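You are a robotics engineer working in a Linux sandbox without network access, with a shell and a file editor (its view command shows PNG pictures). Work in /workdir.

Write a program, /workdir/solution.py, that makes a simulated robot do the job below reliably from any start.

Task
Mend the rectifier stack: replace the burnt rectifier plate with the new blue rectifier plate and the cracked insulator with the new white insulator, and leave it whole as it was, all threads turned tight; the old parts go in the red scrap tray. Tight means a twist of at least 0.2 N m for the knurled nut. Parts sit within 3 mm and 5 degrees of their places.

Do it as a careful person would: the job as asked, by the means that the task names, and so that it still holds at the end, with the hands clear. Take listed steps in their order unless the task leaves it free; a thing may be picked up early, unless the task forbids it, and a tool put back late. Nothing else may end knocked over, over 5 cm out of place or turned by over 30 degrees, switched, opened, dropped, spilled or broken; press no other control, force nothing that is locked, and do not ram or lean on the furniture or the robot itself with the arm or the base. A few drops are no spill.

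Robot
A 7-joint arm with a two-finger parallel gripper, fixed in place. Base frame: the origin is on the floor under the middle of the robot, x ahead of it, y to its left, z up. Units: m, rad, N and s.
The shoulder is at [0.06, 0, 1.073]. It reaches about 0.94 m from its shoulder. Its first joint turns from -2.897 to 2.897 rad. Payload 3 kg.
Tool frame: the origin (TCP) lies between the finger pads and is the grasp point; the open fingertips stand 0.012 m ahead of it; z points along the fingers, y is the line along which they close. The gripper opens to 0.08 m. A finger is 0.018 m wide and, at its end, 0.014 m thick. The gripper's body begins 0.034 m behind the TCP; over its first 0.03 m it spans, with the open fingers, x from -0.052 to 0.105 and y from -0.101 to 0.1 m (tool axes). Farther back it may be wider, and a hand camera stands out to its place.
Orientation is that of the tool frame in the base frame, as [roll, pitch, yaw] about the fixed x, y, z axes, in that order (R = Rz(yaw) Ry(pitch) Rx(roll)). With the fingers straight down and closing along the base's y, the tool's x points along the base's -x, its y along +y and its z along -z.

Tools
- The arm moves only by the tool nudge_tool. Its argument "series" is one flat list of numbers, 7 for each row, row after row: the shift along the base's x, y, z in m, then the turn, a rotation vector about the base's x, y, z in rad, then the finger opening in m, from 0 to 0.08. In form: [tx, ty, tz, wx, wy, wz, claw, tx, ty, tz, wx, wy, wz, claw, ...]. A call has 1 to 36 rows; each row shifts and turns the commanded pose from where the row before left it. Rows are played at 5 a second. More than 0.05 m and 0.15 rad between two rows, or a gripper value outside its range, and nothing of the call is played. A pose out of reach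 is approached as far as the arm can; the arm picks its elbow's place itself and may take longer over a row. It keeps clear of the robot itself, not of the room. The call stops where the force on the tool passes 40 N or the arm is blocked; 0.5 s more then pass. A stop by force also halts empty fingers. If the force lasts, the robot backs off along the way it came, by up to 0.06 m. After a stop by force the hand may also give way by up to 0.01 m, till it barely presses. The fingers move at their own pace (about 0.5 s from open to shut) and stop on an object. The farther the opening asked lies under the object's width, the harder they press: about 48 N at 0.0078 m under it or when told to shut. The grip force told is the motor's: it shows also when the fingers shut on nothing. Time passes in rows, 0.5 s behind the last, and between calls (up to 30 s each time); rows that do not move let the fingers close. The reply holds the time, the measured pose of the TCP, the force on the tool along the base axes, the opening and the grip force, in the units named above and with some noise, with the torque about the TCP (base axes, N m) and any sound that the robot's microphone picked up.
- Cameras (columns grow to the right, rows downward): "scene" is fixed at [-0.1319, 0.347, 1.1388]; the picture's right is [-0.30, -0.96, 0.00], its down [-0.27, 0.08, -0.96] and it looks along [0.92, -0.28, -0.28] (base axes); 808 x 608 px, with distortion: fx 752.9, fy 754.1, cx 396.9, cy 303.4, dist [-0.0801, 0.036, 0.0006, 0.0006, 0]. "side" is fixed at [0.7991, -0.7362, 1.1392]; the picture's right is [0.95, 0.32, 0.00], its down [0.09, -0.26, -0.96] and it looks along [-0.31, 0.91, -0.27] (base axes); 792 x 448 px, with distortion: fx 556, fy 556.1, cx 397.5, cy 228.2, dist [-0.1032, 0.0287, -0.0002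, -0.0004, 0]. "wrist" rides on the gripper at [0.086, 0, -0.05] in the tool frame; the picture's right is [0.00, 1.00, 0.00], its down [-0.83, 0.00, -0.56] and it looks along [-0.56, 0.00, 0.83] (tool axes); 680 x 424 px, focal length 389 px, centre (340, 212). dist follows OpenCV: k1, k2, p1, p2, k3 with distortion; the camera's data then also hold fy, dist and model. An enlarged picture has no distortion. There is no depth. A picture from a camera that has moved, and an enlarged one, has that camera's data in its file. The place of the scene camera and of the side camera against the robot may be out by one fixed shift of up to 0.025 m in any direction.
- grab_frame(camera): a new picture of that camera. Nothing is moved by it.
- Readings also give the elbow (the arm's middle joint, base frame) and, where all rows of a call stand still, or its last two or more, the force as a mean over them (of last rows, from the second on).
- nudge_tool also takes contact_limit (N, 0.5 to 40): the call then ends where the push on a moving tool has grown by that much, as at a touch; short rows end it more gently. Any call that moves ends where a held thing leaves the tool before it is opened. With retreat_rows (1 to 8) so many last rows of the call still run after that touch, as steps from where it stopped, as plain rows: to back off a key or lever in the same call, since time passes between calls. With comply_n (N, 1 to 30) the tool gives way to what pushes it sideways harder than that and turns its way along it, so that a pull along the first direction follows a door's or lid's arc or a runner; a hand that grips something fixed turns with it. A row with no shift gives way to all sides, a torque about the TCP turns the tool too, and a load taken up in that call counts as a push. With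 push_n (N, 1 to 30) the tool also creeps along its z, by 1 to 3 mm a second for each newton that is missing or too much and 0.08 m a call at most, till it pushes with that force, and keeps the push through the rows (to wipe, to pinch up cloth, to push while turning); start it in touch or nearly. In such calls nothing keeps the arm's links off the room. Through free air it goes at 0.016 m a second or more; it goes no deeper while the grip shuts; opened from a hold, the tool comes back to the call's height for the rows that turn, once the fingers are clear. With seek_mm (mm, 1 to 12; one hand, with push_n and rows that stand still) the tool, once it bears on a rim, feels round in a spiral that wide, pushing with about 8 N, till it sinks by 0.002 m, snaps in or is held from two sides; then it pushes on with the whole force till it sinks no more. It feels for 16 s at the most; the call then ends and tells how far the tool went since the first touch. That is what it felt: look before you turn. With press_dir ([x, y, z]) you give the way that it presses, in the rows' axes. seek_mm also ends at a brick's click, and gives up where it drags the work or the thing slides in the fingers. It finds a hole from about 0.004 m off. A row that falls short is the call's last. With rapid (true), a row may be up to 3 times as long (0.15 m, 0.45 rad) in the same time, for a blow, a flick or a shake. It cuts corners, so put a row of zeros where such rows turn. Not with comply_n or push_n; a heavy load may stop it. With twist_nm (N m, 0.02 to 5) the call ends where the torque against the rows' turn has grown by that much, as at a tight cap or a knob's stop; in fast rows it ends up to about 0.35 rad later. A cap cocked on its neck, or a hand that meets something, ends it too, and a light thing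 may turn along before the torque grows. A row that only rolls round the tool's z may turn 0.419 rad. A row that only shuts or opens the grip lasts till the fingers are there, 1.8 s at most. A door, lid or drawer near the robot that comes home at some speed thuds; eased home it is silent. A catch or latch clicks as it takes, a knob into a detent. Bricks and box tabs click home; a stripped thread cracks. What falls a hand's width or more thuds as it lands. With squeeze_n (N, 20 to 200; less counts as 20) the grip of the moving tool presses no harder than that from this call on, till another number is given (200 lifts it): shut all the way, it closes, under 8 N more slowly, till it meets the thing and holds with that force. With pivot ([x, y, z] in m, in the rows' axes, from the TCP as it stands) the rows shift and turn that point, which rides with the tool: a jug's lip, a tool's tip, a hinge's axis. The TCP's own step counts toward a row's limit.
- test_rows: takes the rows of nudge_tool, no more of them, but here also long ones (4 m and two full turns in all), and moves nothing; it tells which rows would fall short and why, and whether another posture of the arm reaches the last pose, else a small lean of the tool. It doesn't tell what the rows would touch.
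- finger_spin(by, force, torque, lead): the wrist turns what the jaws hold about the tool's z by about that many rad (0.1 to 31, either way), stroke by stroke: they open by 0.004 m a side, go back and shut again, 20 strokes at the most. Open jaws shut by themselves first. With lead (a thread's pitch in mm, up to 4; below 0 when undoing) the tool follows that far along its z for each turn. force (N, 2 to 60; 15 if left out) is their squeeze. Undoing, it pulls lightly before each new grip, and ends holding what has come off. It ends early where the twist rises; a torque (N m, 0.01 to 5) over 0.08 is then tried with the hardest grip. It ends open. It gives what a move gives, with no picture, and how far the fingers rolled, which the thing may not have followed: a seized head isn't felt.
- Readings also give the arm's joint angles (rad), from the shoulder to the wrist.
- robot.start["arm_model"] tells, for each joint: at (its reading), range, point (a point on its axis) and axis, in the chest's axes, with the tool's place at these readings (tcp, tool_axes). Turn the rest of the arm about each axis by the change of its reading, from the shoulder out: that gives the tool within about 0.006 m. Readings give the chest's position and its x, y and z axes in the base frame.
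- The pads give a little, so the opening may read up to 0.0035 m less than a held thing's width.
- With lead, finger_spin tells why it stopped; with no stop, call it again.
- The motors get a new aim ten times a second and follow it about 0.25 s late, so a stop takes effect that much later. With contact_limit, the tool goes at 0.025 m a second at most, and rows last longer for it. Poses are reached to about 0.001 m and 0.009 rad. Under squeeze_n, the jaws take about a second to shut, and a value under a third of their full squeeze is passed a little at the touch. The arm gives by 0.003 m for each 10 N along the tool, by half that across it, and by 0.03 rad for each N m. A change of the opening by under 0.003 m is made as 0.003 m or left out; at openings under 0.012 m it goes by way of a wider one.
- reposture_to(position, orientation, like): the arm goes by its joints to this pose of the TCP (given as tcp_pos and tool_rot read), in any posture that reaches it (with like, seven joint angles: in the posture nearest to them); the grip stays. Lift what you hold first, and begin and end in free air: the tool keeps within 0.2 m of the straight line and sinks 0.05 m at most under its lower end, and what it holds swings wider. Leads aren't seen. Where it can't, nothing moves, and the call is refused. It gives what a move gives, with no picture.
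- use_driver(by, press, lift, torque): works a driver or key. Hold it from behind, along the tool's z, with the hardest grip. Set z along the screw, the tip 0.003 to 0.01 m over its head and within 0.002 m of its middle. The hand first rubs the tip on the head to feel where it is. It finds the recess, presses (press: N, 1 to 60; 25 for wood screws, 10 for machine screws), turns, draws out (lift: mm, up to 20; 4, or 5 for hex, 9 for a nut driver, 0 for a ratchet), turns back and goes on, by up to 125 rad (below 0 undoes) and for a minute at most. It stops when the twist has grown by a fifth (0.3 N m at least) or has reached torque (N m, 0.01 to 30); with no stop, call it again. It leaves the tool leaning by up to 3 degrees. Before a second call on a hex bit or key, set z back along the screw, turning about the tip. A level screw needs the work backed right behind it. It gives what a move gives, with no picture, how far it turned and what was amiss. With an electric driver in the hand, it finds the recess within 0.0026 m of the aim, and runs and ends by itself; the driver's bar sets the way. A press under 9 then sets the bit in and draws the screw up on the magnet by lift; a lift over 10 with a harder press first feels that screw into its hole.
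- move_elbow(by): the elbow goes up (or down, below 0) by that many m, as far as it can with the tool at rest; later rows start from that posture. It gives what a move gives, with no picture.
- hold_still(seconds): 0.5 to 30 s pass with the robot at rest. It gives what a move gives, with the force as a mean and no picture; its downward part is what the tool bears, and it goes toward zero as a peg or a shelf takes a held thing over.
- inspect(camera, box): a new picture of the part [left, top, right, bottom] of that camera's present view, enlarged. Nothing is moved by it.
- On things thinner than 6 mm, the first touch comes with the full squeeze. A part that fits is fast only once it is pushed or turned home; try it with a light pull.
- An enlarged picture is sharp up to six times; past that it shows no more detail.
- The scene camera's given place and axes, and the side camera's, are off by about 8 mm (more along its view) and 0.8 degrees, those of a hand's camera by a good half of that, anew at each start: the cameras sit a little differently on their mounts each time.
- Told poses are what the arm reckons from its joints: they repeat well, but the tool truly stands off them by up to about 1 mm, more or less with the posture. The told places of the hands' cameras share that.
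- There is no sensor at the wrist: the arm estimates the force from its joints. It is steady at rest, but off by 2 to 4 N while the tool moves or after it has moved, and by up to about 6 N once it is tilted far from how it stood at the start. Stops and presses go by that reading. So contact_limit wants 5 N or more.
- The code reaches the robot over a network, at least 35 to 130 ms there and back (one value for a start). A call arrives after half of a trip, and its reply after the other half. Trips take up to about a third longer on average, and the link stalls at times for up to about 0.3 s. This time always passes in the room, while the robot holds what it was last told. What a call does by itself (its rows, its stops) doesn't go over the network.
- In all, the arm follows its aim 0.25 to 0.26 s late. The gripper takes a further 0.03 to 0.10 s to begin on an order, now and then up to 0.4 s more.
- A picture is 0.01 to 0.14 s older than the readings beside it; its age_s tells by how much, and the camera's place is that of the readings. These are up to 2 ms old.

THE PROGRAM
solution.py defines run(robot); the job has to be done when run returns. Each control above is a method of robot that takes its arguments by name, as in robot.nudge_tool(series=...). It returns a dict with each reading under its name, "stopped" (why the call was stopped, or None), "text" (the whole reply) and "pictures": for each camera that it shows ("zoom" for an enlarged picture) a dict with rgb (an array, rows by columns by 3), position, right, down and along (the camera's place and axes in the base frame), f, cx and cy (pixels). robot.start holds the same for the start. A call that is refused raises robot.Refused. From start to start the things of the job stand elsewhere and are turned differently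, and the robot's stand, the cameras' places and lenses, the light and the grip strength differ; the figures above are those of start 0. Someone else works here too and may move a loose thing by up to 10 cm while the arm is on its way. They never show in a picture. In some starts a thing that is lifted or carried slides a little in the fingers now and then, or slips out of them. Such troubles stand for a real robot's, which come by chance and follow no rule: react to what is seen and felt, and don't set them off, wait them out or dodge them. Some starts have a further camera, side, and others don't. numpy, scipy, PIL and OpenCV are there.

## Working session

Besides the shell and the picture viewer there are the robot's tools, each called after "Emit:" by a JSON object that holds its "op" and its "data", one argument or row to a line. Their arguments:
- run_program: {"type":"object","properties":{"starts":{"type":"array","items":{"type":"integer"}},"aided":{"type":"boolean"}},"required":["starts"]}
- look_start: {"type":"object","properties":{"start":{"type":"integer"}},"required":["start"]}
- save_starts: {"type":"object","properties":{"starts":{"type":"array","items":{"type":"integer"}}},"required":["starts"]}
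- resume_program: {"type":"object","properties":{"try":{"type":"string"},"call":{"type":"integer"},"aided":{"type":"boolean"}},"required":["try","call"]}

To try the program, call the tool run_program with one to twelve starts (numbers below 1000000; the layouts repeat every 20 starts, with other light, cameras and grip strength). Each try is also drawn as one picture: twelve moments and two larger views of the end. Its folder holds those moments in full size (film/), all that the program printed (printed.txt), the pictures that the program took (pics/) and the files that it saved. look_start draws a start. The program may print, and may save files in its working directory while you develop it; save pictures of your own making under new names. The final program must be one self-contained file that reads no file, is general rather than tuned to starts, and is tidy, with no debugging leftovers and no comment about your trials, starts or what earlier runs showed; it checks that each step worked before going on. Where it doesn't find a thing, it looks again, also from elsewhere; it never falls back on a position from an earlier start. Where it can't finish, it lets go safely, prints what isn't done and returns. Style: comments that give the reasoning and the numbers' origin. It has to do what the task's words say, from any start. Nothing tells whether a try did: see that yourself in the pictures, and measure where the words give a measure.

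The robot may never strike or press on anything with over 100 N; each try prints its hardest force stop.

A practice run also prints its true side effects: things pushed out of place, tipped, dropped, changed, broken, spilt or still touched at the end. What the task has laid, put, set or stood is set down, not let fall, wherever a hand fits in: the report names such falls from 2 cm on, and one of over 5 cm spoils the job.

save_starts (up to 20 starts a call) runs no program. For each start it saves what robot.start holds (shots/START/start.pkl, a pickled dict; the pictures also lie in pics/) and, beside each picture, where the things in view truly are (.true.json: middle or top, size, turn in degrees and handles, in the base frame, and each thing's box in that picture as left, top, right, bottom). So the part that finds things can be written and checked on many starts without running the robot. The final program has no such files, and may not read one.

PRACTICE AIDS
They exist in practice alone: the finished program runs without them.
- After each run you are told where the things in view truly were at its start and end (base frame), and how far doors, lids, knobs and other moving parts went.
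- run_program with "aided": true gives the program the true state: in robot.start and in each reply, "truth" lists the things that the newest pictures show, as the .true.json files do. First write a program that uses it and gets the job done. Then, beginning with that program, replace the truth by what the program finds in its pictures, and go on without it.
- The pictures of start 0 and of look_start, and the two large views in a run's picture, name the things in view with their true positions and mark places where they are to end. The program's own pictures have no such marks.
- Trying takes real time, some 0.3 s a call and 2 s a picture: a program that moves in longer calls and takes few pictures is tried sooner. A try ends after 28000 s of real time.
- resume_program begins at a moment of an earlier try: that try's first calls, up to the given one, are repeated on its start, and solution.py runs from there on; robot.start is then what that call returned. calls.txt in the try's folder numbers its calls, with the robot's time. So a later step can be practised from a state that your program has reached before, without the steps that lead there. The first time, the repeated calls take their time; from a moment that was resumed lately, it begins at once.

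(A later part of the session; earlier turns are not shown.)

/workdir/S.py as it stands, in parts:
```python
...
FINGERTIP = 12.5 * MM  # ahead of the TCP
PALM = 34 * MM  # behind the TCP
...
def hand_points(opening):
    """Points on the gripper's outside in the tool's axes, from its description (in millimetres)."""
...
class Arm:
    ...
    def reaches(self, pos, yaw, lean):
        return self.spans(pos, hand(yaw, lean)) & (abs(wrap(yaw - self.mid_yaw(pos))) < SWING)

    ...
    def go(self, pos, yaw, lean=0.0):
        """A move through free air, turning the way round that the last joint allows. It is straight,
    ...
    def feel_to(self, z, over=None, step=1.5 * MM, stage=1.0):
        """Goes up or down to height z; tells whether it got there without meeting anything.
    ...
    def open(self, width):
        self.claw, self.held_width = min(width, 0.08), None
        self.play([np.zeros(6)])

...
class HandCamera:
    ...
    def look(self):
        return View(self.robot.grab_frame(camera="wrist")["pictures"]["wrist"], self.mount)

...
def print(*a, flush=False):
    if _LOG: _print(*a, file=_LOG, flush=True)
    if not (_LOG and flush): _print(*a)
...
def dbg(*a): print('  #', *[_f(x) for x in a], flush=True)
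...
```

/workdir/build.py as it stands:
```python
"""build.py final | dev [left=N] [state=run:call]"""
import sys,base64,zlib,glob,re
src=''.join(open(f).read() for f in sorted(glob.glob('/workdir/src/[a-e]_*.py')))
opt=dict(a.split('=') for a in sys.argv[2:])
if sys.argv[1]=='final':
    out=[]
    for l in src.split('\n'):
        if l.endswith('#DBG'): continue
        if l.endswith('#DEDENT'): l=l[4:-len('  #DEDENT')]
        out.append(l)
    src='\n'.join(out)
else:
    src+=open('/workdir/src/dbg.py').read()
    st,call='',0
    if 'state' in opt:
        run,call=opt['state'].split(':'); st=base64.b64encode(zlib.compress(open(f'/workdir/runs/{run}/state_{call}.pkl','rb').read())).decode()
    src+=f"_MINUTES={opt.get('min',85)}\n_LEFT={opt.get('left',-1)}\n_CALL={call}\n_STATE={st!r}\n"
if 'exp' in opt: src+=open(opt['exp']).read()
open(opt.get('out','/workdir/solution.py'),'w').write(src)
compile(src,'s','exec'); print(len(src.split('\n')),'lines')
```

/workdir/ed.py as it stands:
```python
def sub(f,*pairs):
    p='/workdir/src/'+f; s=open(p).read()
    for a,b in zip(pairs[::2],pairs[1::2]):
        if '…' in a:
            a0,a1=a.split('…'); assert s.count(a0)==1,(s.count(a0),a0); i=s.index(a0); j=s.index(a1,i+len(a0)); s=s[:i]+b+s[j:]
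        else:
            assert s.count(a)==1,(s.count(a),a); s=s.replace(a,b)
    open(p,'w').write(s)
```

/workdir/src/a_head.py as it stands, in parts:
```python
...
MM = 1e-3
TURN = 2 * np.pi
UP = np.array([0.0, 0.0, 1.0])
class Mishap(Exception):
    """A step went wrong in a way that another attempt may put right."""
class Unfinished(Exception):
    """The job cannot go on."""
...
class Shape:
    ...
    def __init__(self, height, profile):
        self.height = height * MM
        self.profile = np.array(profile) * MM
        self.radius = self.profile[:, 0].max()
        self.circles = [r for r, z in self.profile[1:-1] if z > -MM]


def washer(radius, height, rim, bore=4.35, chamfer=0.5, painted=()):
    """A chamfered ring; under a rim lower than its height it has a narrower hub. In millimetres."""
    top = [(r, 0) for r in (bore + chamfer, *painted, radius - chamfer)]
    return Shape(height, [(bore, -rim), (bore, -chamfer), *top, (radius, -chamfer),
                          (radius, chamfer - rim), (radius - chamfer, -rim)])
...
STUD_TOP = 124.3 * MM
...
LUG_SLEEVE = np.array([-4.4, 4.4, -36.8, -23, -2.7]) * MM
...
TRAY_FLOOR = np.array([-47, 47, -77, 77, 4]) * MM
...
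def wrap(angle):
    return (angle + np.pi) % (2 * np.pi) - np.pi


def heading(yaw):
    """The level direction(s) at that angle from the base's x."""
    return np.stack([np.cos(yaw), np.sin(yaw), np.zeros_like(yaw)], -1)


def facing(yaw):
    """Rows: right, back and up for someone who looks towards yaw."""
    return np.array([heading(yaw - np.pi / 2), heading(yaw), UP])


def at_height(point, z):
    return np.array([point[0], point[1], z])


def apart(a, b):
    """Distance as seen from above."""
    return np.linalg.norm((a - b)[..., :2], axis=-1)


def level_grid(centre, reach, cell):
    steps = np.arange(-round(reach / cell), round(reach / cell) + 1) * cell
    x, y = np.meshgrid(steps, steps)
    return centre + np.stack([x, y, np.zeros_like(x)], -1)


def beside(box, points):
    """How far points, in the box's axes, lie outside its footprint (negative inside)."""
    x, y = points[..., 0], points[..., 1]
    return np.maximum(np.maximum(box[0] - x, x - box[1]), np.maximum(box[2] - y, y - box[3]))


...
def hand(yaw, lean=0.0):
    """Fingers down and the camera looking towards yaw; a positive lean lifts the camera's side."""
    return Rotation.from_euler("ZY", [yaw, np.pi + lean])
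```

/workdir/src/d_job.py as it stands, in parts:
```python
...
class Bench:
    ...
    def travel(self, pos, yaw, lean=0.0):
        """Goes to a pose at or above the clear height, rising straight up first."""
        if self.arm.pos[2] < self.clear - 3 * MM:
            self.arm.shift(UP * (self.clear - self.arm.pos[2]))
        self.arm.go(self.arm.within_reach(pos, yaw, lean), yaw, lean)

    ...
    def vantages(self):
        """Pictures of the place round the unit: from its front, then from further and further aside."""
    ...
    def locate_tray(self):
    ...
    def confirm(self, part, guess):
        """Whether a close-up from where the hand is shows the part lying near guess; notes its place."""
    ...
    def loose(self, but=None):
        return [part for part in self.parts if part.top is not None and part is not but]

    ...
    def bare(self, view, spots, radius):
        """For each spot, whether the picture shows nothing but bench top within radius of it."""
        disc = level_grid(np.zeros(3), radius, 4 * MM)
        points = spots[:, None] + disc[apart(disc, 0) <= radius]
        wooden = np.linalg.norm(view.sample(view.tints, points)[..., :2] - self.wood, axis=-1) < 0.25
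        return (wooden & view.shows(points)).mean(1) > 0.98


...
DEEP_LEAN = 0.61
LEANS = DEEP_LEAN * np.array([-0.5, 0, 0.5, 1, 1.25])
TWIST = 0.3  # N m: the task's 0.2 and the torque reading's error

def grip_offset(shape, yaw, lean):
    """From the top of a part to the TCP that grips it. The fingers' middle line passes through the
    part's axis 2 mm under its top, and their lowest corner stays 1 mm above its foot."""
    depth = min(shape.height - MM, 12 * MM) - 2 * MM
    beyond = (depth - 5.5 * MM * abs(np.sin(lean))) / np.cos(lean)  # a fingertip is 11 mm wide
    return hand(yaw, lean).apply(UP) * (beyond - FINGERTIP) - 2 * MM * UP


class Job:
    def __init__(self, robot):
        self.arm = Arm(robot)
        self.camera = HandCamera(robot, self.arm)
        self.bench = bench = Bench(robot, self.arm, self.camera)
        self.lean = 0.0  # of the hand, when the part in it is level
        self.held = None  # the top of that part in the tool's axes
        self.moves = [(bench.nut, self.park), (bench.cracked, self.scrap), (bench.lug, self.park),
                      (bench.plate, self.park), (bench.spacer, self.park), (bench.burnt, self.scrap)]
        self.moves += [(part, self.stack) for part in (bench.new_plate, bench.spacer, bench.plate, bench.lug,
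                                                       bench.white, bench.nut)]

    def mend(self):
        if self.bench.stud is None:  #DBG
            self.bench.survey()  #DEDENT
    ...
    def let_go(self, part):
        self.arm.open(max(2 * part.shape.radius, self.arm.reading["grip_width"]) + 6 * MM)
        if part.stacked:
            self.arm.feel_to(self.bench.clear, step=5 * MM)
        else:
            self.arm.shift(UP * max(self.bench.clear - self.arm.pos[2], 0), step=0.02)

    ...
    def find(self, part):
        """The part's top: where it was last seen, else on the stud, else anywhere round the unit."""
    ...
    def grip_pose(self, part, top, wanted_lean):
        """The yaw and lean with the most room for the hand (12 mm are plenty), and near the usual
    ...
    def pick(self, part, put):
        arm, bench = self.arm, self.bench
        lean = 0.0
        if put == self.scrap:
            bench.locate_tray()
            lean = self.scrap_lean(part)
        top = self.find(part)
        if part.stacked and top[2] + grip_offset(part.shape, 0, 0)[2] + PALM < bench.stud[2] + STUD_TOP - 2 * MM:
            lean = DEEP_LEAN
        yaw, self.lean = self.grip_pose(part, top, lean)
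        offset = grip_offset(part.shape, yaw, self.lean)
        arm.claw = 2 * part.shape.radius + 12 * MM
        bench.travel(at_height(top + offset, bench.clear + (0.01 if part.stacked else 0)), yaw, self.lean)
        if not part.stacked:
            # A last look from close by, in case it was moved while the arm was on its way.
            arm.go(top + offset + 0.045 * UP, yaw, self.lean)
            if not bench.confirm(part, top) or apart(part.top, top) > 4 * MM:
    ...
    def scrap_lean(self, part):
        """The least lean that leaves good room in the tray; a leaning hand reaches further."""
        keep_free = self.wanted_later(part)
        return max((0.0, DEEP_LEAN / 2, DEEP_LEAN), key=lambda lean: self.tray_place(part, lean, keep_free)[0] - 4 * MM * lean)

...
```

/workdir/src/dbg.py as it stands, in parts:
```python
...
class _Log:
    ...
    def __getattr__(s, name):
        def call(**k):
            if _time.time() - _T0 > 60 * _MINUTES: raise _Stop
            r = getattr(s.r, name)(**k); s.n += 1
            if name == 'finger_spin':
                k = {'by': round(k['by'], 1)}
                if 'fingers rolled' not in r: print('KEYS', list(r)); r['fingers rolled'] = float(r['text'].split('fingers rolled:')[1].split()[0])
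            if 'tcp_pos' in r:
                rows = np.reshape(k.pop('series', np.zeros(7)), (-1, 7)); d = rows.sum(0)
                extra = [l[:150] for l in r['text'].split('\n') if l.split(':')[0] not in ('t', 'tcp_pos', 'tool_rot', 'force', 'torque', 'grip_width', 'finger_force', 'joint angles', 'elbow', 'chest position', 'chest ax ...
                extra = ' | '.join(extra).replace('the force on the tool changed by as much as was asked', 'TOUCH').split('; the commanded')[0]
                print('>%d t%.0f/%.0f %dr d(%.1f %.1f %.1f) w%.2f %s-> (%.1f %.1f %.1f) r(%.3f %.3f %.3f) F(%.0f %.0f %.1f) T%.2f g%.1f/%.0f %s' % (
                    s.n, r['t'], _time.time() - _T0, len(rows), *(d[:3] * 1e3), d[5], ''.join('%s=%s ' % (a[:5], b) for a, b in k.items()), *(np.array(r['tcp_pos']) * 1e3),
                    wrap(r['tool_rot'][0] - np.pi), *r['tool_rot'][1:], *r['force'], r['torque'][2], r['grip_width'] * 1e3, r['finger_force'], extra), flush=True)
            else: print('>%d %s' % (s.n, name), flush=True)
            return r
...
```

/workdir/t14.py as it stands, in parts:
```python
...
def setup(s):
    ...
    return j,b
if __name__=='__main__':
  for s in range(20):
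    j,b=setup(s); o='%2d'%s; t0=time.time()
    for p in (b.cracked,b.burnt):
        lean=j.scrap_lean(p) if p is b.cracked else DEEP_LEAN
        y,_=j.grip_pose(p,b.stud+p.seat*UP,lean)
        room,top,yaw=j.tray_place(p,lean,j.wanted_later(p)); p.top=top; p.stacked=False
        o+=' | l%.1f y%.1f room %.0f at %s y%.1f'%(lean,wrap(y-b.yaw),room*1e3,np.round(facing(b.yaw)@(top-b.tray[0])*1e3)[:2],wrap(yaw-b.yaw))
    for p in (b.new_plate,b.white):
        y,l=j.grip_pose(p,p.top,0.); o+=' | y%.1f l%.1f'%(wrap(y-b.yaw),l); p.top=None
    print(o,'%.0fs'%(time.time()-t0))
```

View /workdir/start0/pics/000_wrist.png

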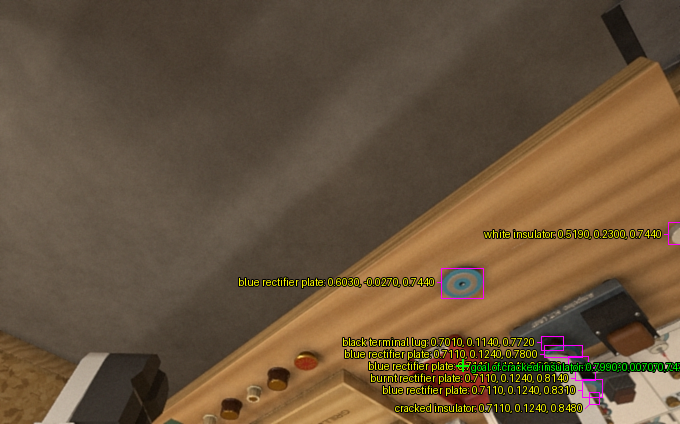

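```bash
cd /workdir && cp -r src src_bak1 && python - <<'EOF'
from ed import sub
sub('a_head.py',
'''        self.circles = [r for r, z in self.profile[1:-1] if z > -MM]
''','''        self.circles = [r for r, z in self.profile[1:-1] if z > -MM]

    def depth(self, tilt):
        """How far its lowest point lies under the middle of its top when it is tilted that much."""
        corners = np.vstack([self.profile, [min(self.radius, 10 * MM), -self.height]])
        return (corners @ [abs(np.sin(tilt)), -np.cos(tilt)]).max()
''')
sub('d_job.py',
'''        lean = 0.0
        if put == self.scrap:
            bench.locate_tray()
            lean = self.scrap_lean(part)
        top = self.find(part)
        if part.stacked and top[2] + grip_offset(part.shape, 0, 0)[2] + PALM < bench.stud[2] + STUD_TOP - 2 * MM:
            lean = DEEP_LEAN
        yaw, self.lean = self.grip_pose(part, top, lean)
''','''        if put == self.scrap:
            bench.locate_tray()
        top = self.find(part)
        deep = part.stacked and top[2] + grip_offset(part.shape, 0, 0)[2] + PALM < bench.stud[2] + STUD_TOP - 2 * MM
        yaw, self.lean = self.grip_pose(part, top, DEEP_LEAN if deep else 0.0)
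''',
'''    def set_down(self, part, top, yaw):…    # ---- Building the stack''',
'''    def landing(self, part, yaw, lean):
        """From the spot that the held part is set down on to the TCP."""
        return part.shape.depth(lean - self.lean) * UP - hand(yaw, lean).apply(self.held)

    def room_at(self, part, spots, yaw, lean, opening):
        """The room round the hand and the held part at each of the spots; none where it is too far."""
        offset = self.landing(part, yaw, lean)
        rim = part.shape.radius * heading(np.linspace(0, TURN, 24))
        points = np.vstack([offset + hand(yaw, lean).apply(hand_points(opening)), rim, rim / 2])
        room = np.full(len(spots), -np.inf)
        near = self.arm.reaches(spots + offset, yaw, lean)
        if near.any():
            room[near] = self.bench.room(spots[near, None] + points, part)
        return room

    def set_down(self, part, spot, yaw, lean):
        """Lowers the held part until it bears, lets go and looks whether it lies there."""
        arm = self.arm
        pos = spot + self.landing(part, yaw, lean)
        self.bench.travel(at_height(pos, self.bench.clear), yaw, lean)
        arm.go(pos + 0.035 * UP, yaw, lean)  # still above the tray's rim and any loose part
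        if arm.feel_to(pos[2] + 6 * MM, over=pos, step=5 * MM):
            arm.feel_to(pos[2] - 5 * MM)
        if arm.pos[2] > pos[2] + FINGERTIP:  # more than it can have slid down in the fingers
            raise Mishap("something is in the way under it")
        part.top = spot + part.shape.height * UP
        self.let_go(part)
        if not self.bench.confirm(part, part.top):
            raise Mishap("it does not lie where it was set down")

    def park(self, part):
        """Sets the part down on bare bench near the unit, with room to take it up again."""
        arm, bench = self.arm, self.bench
        radius = max(part.shape.radius, -LUG_SLEEVE[2] if part is bench.lug else 0) + 0.015
        yaw, lean = arm.yaw if self.lean or part is bench.nut else bench.yaw, self.lean
        rim = radius * heading(np.linspace(0, TURN, 24))
        for view in itertools.chain([bench.overview], bench.vantages()):
            spots = level_grid(bench.stud, 0.26, 0.01).reshape(-1, 3)
            spots = spots[bench.bare(view, spots, radius + 0.01)]
            spots = spots[bench.room(spots[:, None] + rim, part) > 0.012]
            spots = spots[self.room_at(part, spots, yaw, lean, 2 * part.shape.radius + 12 * MM) > 0.012]
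            if len(spots):
                spot = spots[apart(spots, bench.stud).argmin()]
                dbg("park", part.name, facing(bench.yaw) @ (spot - bench.stud), len(spots))  #DBG
                # A leaning hand has to go beyond the spot to see it past the part.
                bench.travel(at_height(spot + 0.09 * lean * heading(yaw), bench.clear), yaw, lean)
                if bench.bare(self.camera.look(), spot[None], radius)[0]:
                    return self.set_down(part, spot, yaw, lean)
        raise Unfinished(f"there is no free place for the {part.name}")

    def tray_place(self, part):
        """The spot in the tray and the hand's yaw and lean with the most room (10 mm are plenty). A
        leaning hand reaches further; the part then touches down with its edge and settles flat."""
        bench = self.bench
        middle, tray_yaw = bench.tray
        spots = level_grid(TRAY_FLOOR[4] * UP, TRAY_FLOOR[3], 6 * MM).reshape(-1, 3)
        spots = spots[beside(TRAY_FLOOR, spots) < -part.shape.radius - 5 * MM]
        if bench.burnt.stacked:
            spots = spots[abs(spots[:, 1]) > 0.045]  # the middle is kept for the plate
        spots = middle + spots @ facing(tray_yaw)
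        options = []
        for turn, lean in itertools.product(np.radians(range(-180, 180, 15)), LEANS[abs(LEANS - self.lean) < 0.7]):
            room = self.room_at(part, spots, bench.yaw + turn, lean, 2 * part.shape.radius + RELEASE)
            if room.max() > MM:
                score = min(room.max(), 10 * MM) - 8 * MM * abs(lean - self.lean) - 0.3 * MM * abs(turn)
                options.append((score, room.argmax(), bench.yaw + turn, lean))
        if not options:
            raise Mishap("the hand finds no room in the tray")
        score, best, yaw, lean = max(options)
        dbg("tray place", part.name, score * 1e3, facing(bench.yaw) @ (spots[best] - middle) * 1e3, wrap(yaw - bench.yaw), lean)  #DBG
        return spots[best], yaw, lean

    def scrap(self, part):
        self.set_down(part, *self.tray_place(part))

''',
'''self.arm.reading["grip_width"]) + 6 * MM)''','''self.arm.reading["grip_width"]) + RELEASE)''',
'''TWIST = 0.3  #''','''RELEASE = 5 * MM  # the fingers open this much to let go; the gripper may leave out less than 3 mm
TWIST = 0.3  #''')
EOF
python - <<'EOF'
s=open('/workdir/t14.py').read()
i=s.index("if __name__")
s=s[:i]+'''if __name__=='__main__':
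  for s in range(20):
    j,b=setup(s); o='%2d'%s; t0=time.time()
    for p in (b.cracked,b.burnt):
        y,j.lean=j.grip_pose(p,b.stud+p.seat*UP,0. if p is b.cracked else DEEP_LEAN)
        j.held=hand(y,j.lean).inv().apply(-grip_offset(p.shape,y,j.lean)); p.stacked=False
        spot,yaw,lean=j.tray_place(p); room=j.room_at(p,spot[None],yaw,lean,2*p.shape.radius+RELEASE)[0]; p.top=spot+p.shape.height*UP
        o+=' | l%.1f room %.0f at %s y%.1f'%(lean,room*1e3,np.round(facing(b.yaw)@(spot-b.tray[0])*1e3)[:2],wrap(yaw-b.yaw))
    for p in (b.new_plate,b.white):
        y,l=j.grip_pose(p,p.top,0.); o+=' | y%.1f l%.1f'%(wrap(y-b.yaw),l); p.top=None
    print(o,'%.0fs'%(time.time()-t0))
'''
open('/workdir/t14.py','w').write(s)
EOF
cd /workdir && python build.py dev out=S.py && python t14.py
```

```text
1331 lines
 0 | l0.0 room 14 at [  0. -48.] y0.0 | l0.3 room 12 at [ 6. 24.] y2.1 | y0.0 l0.0 | y-0.1 l0.0 1s
 1 | l0.0 room 9 at [ -6. -48.] y0.0 | l0.3 room 11 at [ 0. 18.] y2.1 | y0.0 l0.0 | y0.0 l0.0 0s
 2 | l0.0 room 14 at [  0. -48.] y0.0 | l0.3 room 12 at [ 6. 24.] y2.1 | y0.0 l0.0 | y0.0 l0.0 1s
 3 | l0.0 room 14 at [  0. -48.] y0.0 | l0.3 room 12 at [ 6. 24.] y2.1 | y0.0 l0.0 | y0.0 l0.0 1s
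 4 | l0.0 room 14 at [ -0. -48.] y0.0 | l0.3 room 12 at [ 6. 24.] y2.1 | y0.0 l0.0 | y-1.0 l0.0 1s
 5 | l0.0 room 14 at [ -0. -48.] y0.0 | l0.3 room 12 at [ 0. 24.] y2.1 | y0.0 l0.0 | y0.0 l0.0 1sTraceback (most recent call last):
  File "/workdir/t14.py", line 21, in <module>
    spot,yaw,lean=j.tray_place(p); room=j.room_at(p,spot[None],yaw,lean,2*p.shape.radius+RELEASE)[0]; p.top=spot+p.shape.height*UP
                  ~~~~~~~~~~~~^^^
  File "/workdir/S.py", line 1165, in tray_place
    raise Mishap("the hand finds no room in the tray")
S.Mishap: the hand finds no room in the tray
```

```bash
cd /workdir && cat > t15.py <<'EOF'
from t14 import *
import sys
for s in map(int,sys.argv[1:]):
    j,b=setup(s)
    print(s,'tray',b.tray[0],np.degrees(b.tray[1]),'stud',b.stud,np.degrees(b.yaw),'shoulder',j.arm.shoulder,'d',apart(b.tray[0],j.arm.shoulder))
    for p in (b.cracked,b.burnt):
        y,j.lean=j.grip_pose(p,b.stud+p.seat*UP,0. if p is b.cracked else DEEP_LEAN)
        j.held=hand(y,j.lean).inv().apply(-grip_offset(p.shape,y,j.lean)); p.stacked=False
        spots = level_grid(TRAY_FLOOR[4] * UP, TRAY_FLOOR[3], 6 * MM).reshape(-1, 3)
        spots = spots[beside(TRAY_FLOOR, spots) < -p.shape.radius - 5 * MM]
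        W=b.tray[0]+spots@facing(b.tray[1])
        for lean in (0,.3,.45,.6,.75,.9):
            R=np.array([j.room_at(p,W,b.yaw+t,lean,2*p.shape.radius+RELEASE) for t in np.radians(range(-180,180,15))])
            vs=np.unique(spots[:,1]); print(p.name[:5],lean,' '.join('%d:%.0f'%(round(v*1e3),max(R[:,spots[:,1]==v].max()*1e3,-99)) for v in vs))
EOF
python t15.py 6 18 19 13
```

```text
6 tray [0.905 0.113 0.74 ] 45.0 stud [0.817 0.23  0.74 ] 45.0 shoulder [5.9900e-02 2.2400e-04 1.0731e+00] d 0.852591599874172
crack 0 -54:-99 -48:-99 -42:-99 -36:-99 -30:-99 -24:-99 -18:-99 -12:-99 -6:-99 0:-99 6:-99 12:-99 18:-99 24:-99 30:-99 36:-99 42:-99 48:-99 54:-99
crack 0.3 -54:-0 -48:3 -42:9 -36:9 -30:14 -24:14 -18:14 -12:8 -6:4 0:-2 6:-13 12:-99 18:-99 24:-99 30:-99 36:-99 42:-99 48:-99 54:-99
crack 0.45 -54:-0 -48:2 -42:8 -36:10 -30:11 -24:16 -18:17 -12:17 -6:12 0:12 6:4 12:-2 18:-7 24:-13 30:-14 36:-99 42:-99 48:-99 54:-99
crack 0.6 -54:-0 -48:1 -42:5 -36:6 -30:9 -24:9 -18:6 -12:6 -6:6 0:4 6:3 12:3 18:1 24:-7 30:-6 36:-9 42:-13 48:-19 54:-99
crack 0.75 -54:-1 -48:-1 -42:-0 -36:4 -30:6 -24:1 -18:2 -12:-0 -6:-0 0:-0 6:-0 12:-0 18:-1 24:-1 30:-6 36:-7 42:-9 48:-12 54:-18
crack 0.9 -54:-1 -48:-1 -42:-0 -36:-1 -30:1 -24:-1 -18:0 -12:-1 -6:-1 0:-1 6:-1 12:-1 18:-0 24:-1 30:-4 36:-12 42:-14 48:-16 54:-19
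burnt 0 -42:-99 -36:-99 -30:-99 -24:-99 -18:-99 -12:-99 -6:-99 0:-99 6:-99 12:-99 18:-99 24:-99 30:-99 36:-99 42:-99
burnt 0.3 -42:1 -36:2 -30:5 -24:8 -18:13 -12:6 -6:1 0:-11 6:-99 12:-99 18:-99 24:-99 30:-99 36:-99 42:-99
burnt 0.45 -42:0 -36:1 -30:3 -24:4 -18:7 -12:10 -6:10 0:8 6:2 12:-4 18:-9 24:-12 30:-99 36:-99 42:-99
burnt 0.6 -42:-1 -36:-1 -30:0 -24:1 -18:1 -12:1 -6:1 0:-0 6:-1 12:-2 18:-2 24:-2 30:-8 36:-10 42:-26
burnt 0.75 -42:-1 -36:-1 -30:-0 -24:-0 -18:-0 -12:-0 -6:-0 0:-1 6:-1 12:-1 18:-2 24:-7 30:-7 36:-9 42:-11
burnt 0.9 -42:-1 -36:-1 -30:-1 -24:-1 -18:-1 -12:-1 -6:-1 0:-1 6:-1 12:-1 18:-1 24:-2 30:-8 36:-11 42:-16
18 tray [0.834 0.184 0.74 ] 45.0 stud [0.746 0.301 0.74 ] 45.0 shoulder [ 6.0100e-02 -1.7600e-04  1.0729e+00] d 0.7955136761715664
crack 0 -54:8 -48:14 -42:14 -36:14 -30:14 -24:16 -18:21 -12:27 -6:29 0:20 6:14 12:-99 18:-99 24:-99 30:-99 36:-99 42:-99 48:-99 54:-99
crack 0.3 -54:3 -48:6 -42:12 -36:13 -30:15 -24:20 -18:24 -12:27 -6:27 0:24 6:24 12:19 18:18 24:16 30:11 36:13 42:7 48:5 54:-0
crack 0.45 -54:0 -48:2 -42:8 -36:10 -30:14 -24:19 -18:21 -12:21 -6:21 0:21 6:17 12:17 18:16 24:12 30:12 36:10 42:7 48:4 54:0
crack 0.6 -54:-0 -48:1 -42:5 -36:8 -30:9 -24:9 -18:9 -12:9 -6:9 0:9 6:9 12:8 18:6 24:6 30:4 36:3 42:5 48:1 54:-1
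crack 0.75 -54:-1 -48:-1 -42:-0 -36:4 -30:6 -24:2 -18:2 -12:3 -6:-0 0:3 6:0 12:2 18:-1 24:-1 30:-1 36:-1 42:-1 48:1 54:-1
crack 0.9 -54:-1 -48:-1 -42:-0 -36:-1 -30:1 -24:-1 -18:1 -12:1 -6:-0 0:-0 6:-1 12:-1 18:-0 24:-1 30:-1 36:-1 42:-1 48:-1 54:-1
burnt 0 -42:4 -36:5 -30:9 -24:11 -18:16 -12:20 -6:20 0:14 6:-99 12:-99 18:-99 24:-99 30:-99 36:-99 42:-99
burnt 0.3 -42:2 -36:5 -30:6 -24:12 -18:15 -12:19 -6:20 0:20 6:19 12:19 18:15 24:12 30:6 36:5 42:-0
burnt 0.45 -42:0 -36:1 -30:6 -24:9 -18:14 -12:14 -6:14 0:14 6:14 12:10 18:10 24:9 30:6 36:4 42:-0
burnt 0.6 -42:-1 -36:-1 -30:1 -24:3 -18:1 -12:3 -6:1 0:3 6:1 12:2 18:0 24:-2 30:-2 36:-2 42:-0
burnt 0.75 -42:-1 -36:-1 -30:-0 -24:2 -18:-0 -12:2 -6:-0 0:2 6:2 12:1 18:-2 24:-7 30:-7 36:-7 42:-3
burnt 0.9 -42:-1 -36:-1 -30:-1 -24:-1 -18:-0 -12:-0 -6:-1 0:-1 6:-1 12:-1 18:-1 24:-2 30:-8 36:-11 42:-8
19 tray [0.87  0.078 0.74 ] 45.0 stud [0.781 0.194 0.74 ] 45.0 shoulder [0.06   0.     1.0729] d 0.8137468893949765
crack 0 -54:8 -48:14 -42:14 -36:14 -30:14 -24:15 -18:14 -12:8 -6:-99 0:-99 6:-99 12:-99 18:-99 24:-99 30:-99 36:-99 42:-99 48:-99 54:-99
crack 0.3 -54:-0 -48:3 -42:9 -36:10 -30:15 -24:20 -18:24 -12:27 -6:26 0:24 6:23 12:18 18:18 24:15 30:12 36:11 42:7 48:1 54:-1
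crack 0.45 -54:-0 -48:2 -42:8 -36:10 -30:14 -24:19 -18:21 -12:21 -6:21 0:19 6:17 12:17 18:15 24:12 30:12 36:8 42:7 48:4 54:0
crack 0.6 -54:-0 -48:1 -42:5 -36:8 -30:9 -24:9 -18:9 -12:9 -6:9 0:9 6:9 12:7 18:6 24:6 30:3 36:3 42:5 48:1 54:-1
crack 0.75 -54:-1 -48:-1 -42:-0 -36:4 -30:6 -24:1 -18:2 -12:-0 -6:-0 0:-0 6:-0 12:-0 18:-1 24:-1 30:-1 36:-1 42:1 48:1 54:-1
crack 0.9 -54:-1 -48:-1 -42:-0 -36:-1 -30:1 -24:-1 -18:-1 -12:-1 -6:-1 0:-1 6:-1 12:-1 18:-0 24:-1 30:-1 36:-1 42:-1 48:-1 54:-1
burnt 0 -42:4 -36:5 -30:9 -24:11 -18:8 -12:-99 -6:-99 0:-99 6:-99 12:-99 18:-99 24:-99 30:-99 36:-99 42:-99
burnt 0.3 -42:1 -36:2 -30:6 -24:12 -18:15 -12:19 -6:20 0:20 6:19 12:19 18:14 24:12 30:6 36:5 42:-1
burnt 0.45 -42:0 -36:1 -30:6 -24:9 -18:14 -12:14 -6:14 0:14 6:13 12:10 18:10 24:9 30:6 36:4 42:-0
burnt 0.6 -42:-1 -36:-1 -30:1 -24:1 -18:1 -12:1 -6:1 0:1 6:1 12:1 18:-1 24:-2 30:-2 36:-0 42:-0
burnt 0.75 -42:-1 -36:-1 -30:-0 -24:-0 -18:-0 -12:-0 -6:-0 0:-1 6:-1 12:-1 18:-4 24:-7 30:-7 36:-7 42:-3
burnt 0.9 -42:-1 -36:-1 -30:-1 -24:-1 -18:-1 -12:-1 -6:-1 0:-1 6:-1 12:-1 18:-1 24:-3 30:-9 36:-11 42:-8
13 tray [0.61 0.62 0.74] 90.0 stud [0.465 0.64  0.74 ] 90.0 shoulder [6.000e-02 1.000e-04 1.073e+00] d 0.8287195001929181
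crack 0 -54:8 -48:9 -42:6 -36:8 -30:8 -24:-99 -18:-99 -12:-99 -6:-99 0:-99 6:-99 12:-99 18:-99 24:-99 30:-99 36:-99 42:-99 48:-99 54:-99
crack 0.3 -54:-1 -48:3 -42:9 -36:9 -30:14 -24:20 -18:23 -12:28 -6:27 0:24 6:23 12:18 18:14 24:9 30:3 36:-1 42:-99 48:-99 54:-99
crack 0.45 -54:-1 -48:2 -42:8 -36:10 -30:14 -24:19 -18:21 -12:21 -6:21 0:20 6:17 12:17 18:15 24:12 30:12 36:9 42:7 48:1 54:-2
crack 0.6 -54:-1 -48:1 -42:5 -36:8 -30:9 -24:9 -18:9 -12:9 -6:9 0:9 6:9 12:8 18:6 24:6 30:3 36:3 42:5 48:1 54:-1
crack 0.75 -54:-1 -48:-1 -42:-0 -36:4 -30:6 -24:1 -18:2 -12:-0 -6:-0 0:-0 6:-0 12:-0 18:-1 24:-1 30:-1 36:-1 42:-0 48:1 54:-1
crack 0.9 -54:-1 -48:-1 -42:-0 -36:-1 -30:1 -24:-1 -18:0 -12:-1 -6:-1 0:-1 6:-1 12:-1 18:-0 24:-1 30:-1 36:-1 42:-1 48:-1 54:-1
burnt 0 -42:-0 -36:-0 -30:-99 -24:-99 -18:-99 -12:-99 -6:-99 0:-99 6:-99 12:-99 18:-99 24:-99 30:-99 36:-99 42:-99
burnt 0.3 -42:1 -36:2 -30:5 -24:9 -18:15 -12:19 -6:20 0:19 6:19 12:14 18:13 24:7 30:-1 36:-99 42:-99
burnt 0.45 -42:0 -36:1 -30:3 -24:9 -18:14 -12:14 -6:14 0:14 6:14 12:10 18:10 24:9 30:6 36:4 42:-0
burnt 0.6 -42:-1 -36:-1 -30:1 -24:1 -18:1 -12:1 -6:1 0:1 6:1 12:1 18:0 24:-2 30:-2 36:-1 42:-0
burnt 0.75 -42:-1 -36:-1 -30:-0 -24:-0 -18:-0 -12:-0 -6:-0 0:-1 6:-1 12:-1 18:-3 24:-7 30:-7 36:-7 42:-3
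burnt 0.9 -42:-1 -36:-1 -30:-1 -24:-1 -18:-1 -12:-1 -6:-1 0:-1 6:-1 12:-1 18:-1 24:-2 30:-8 36:-11 42:-8
```

```bash
cd /workdir && python - <<'EOF'
from ed import sub
sub('d_job.py',
'''    def tray_place(self, part):…    def scrap(self, part):''',
'''    def tray_place(self, part):
        """The spot in the tray and the hand's yaw and lean with the most room (10 mm are plenty). A
        leaning hand reaches further; the part then touches down with its edge and settles flat."""
        bench = self.bench
        middle, tray_yaw = bench.tray
        spots = level_grid(TRAY_FLOOR[4] * UP, TRAY_FLOOR[3], 5 * MM).reshape(-1, 3)
        spots = spots[beside(TRAY_FLOOR, spots) < -part.shape.radius - 5 * MM]
        if bench.burnt.stacked:  # the insulator leaves the middle to the plate
            merit = 0.3 * abs(spots[:, 1])
        else:  # in a cramped tray, the fingers may have to stop at the height of the other part
            spots = np.vstack([spots, spots + 10 * MM * UP])
            merit = -0.5 * spots[:, 2]
        spots = middle + spots @ facing(tray_yaw)
        free = np.min([apart(spots, other.top) - other.shape.radius for other in bench.loose()], 0) - part.shape.radius
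        options = []
        for turn, lean in itertools.product(np.radians(range(-180, 180, 15)), LEANS[abs(LEANS - self.lean) < 0.7]):
            room = np.minimum(self.room_at(part, spots, bench.yaw + turn, lean, 2 * part.shape.radius + RELEASE), free)
            score = np.minimum(room, 10 * MM) + merit - 8 * MM * abs(lean - self.lean) - 0.3 * MM * abs(turn)
            options += [(score[i], i, bench.yaw + turn, lean) for i in np.flatnonzero(room > MM)]
        if not options:
            raise Mishap("the hand finds no room in the tray")
        score, best, yaw, lean = max(options)
        dbg("tray place", part.name, score * 1e3, facing(bench.yaw) @ (spots[best] - middle) * 1e3, wrap(yaw - bench.yaw), lean)  #DBG
        return spots[best], yaw, lean

''',
'''LEANS = DEEP_LEAN * np.array([-0.5, 0, 0.5, 1, 1.25])''','''LEANS = DEEP_LEAN * np.array([-0.5, 0, 0.25, 0.5, 0.75, 1, 1.25])''')
EOF
sed -i "s/\*1e3)\[:2\],wrap(yaw/*1e3),wrap(yaw/" t14.py
python build.py dev out=S.py && python t14.py
```

```text
1334 lines
 0 | l0.0 room 12 at [ 0. 50.  4.] y0.0 | l0.5 room 10 at [ 10. -20.   4.] y1.3 | y0.0 l0.0 | y-0.1 l0.0 3s
 1 | l0.0 room 10 at [ -5. -50.   4.] y0.0 | l0.5 room 10 at [10. 20.  4.] y1.8 | y0.0 l0.0 | y0.0 l0.0 1s
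 2 | l0.0 room 12 at [ 0. 50.  4.] y0.0 | l0.5 room 10 at [ -5. -20.   4.] y-1.0 | y0.0 l0.0 | y0.0 l0.0 3s
 3 | l0.0 room 12 at [ 0. 50.  4.] y0.0 | l0.5 room 10 at [ -5. -20.   4.] y-1.0 | y0.0 l0.0 | y0.0 l0.0 4s
 4 | l0.0 room 12 at [ -0. -50.   4.] y0.0 | l0.5 room 10 at [10. 20.  4.] y1.8 | y0.0 l0.0 | y-1.0 l0.0 3s
 5 | l0.0 room 12 at [ -0. -50.   4.] y0.0 | l0.5 room 10 at [10. 20.  4.] y1.8 | y0.0 l0.0 | y0.0 l0.0 2s
 6 | l-0.3 room 12 at [ -0. -50.   4.] y0.0 | l0.5 room 6 at [10.  0.  4.] y2.1 | y0.0 l0.0 | y0.0 l0.0 1s
 7 | l0.0 room 9 at [40. -2.  4.] y0.8 | l0.2 room 10 at [-20.  -9.   4.] y-0.5 | y0.3 l0.0 | y-1.2 l-0.3 4s
 8 | l0.0 room 12 at [ 0. 50.  4.] y0.0 | l0.5 room 10 at [ 10. -20.   4.] y1.3 | y0.0 l0.0 | y-0.7 l0.0 3s
 9 | l0.0 room 12 at [ -0. -50.   4.] y0.0 | l0.5 room 10 at [10. 20.  4.] y1.8 | y0.0 l0.0 | y2.2 l0.6 2s
10 | l0.0 room 12 at [ 0. 50.  4.] y0.0 | l0.5 room 10 at [ 10. -20.   4.] y1.3 | y0.0 l0.0 | y-0.1 l0.0 3s
11 | l0.0 room 12 at [ 0. 50.  4.] y0.0 | l0.5 room 10 at [ -5. -20.   4.] y-1.0 | y0.0 l0.0 | y0.0 l0.0 4s
12 | l0.0 room 12 at [ 0. 50.  4.] y0.0 | l0.5 room 10 at [ -5. -20.   4.] y-1.0 | y0.0 l0.0 | y-0.1 l0.0 3s
13 | l0.0 room 10 at [ -5. -50.   4.] y0.0 | l0.5 room 10 at [10. 20.  4.] y1.8 | y0.7 l0.0 | y0.0 l-0.3 1s
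14 | l0.0 room 12 at [ 0. 50.  4.] y0.0 | l0.5 room 10 at [ 10. -20.   4.] y1.3 | y-0.5 l0.0 | y0.0 l0.0 3s
15 | l0.0 room 12 at [ 0. 50.  4.] y0.0 | l0.5 room 10 at [ 10. -20.   4.] y1.3 | y-0.4 l0.0 | y0.0 l0.0 3s
16 | l0.0 room 12 at [ 0. 50.  4.] y0.0 | l0.5 room 10 at [ -5. -20.   4.] y-1.0 | y0.0 l0.0 | y0.0 l0.0 3s
17 | l0.0 room 12 at [ 0. 50.  4.] y0.0 | l0.5 room 10 at [ -5. -20.   4.] y-1.0 | y0.0 l0.0 | y0.0 l0.0 4s
18 | l0.0 room 12 at [ -0. -50.   4.] y0.0 | l0.5 room 10 at [10. 20.  4.] y1.8 | y0.0 l0.0 | y0.0 l0.0 2s
19 | l0.0 room 12 at [ -0. -50.   4.] y0.0 | l0.5 room 10 at [10. 20.  4.] y1.8 | y0.0 l0.0 | y0.0 l0.0 1s
```

```bash
cd /workdir && python - <<'EOF'
from ed import sub
sub('dbg.py',
'''            if name == 'finger_spin':''','''            if name in ('inspect', 'grab_frame') and 'truth' in r:
                import json; open('truth.jsonl', 'a').write(json.dumps([s.n, r['truth']], default=lambda o: np.asarray(o).tolist()) + '\\n')
            if name == 'finger_spin':''')
EOF
python build.py dev min=100
```

```text
1336 lines
```

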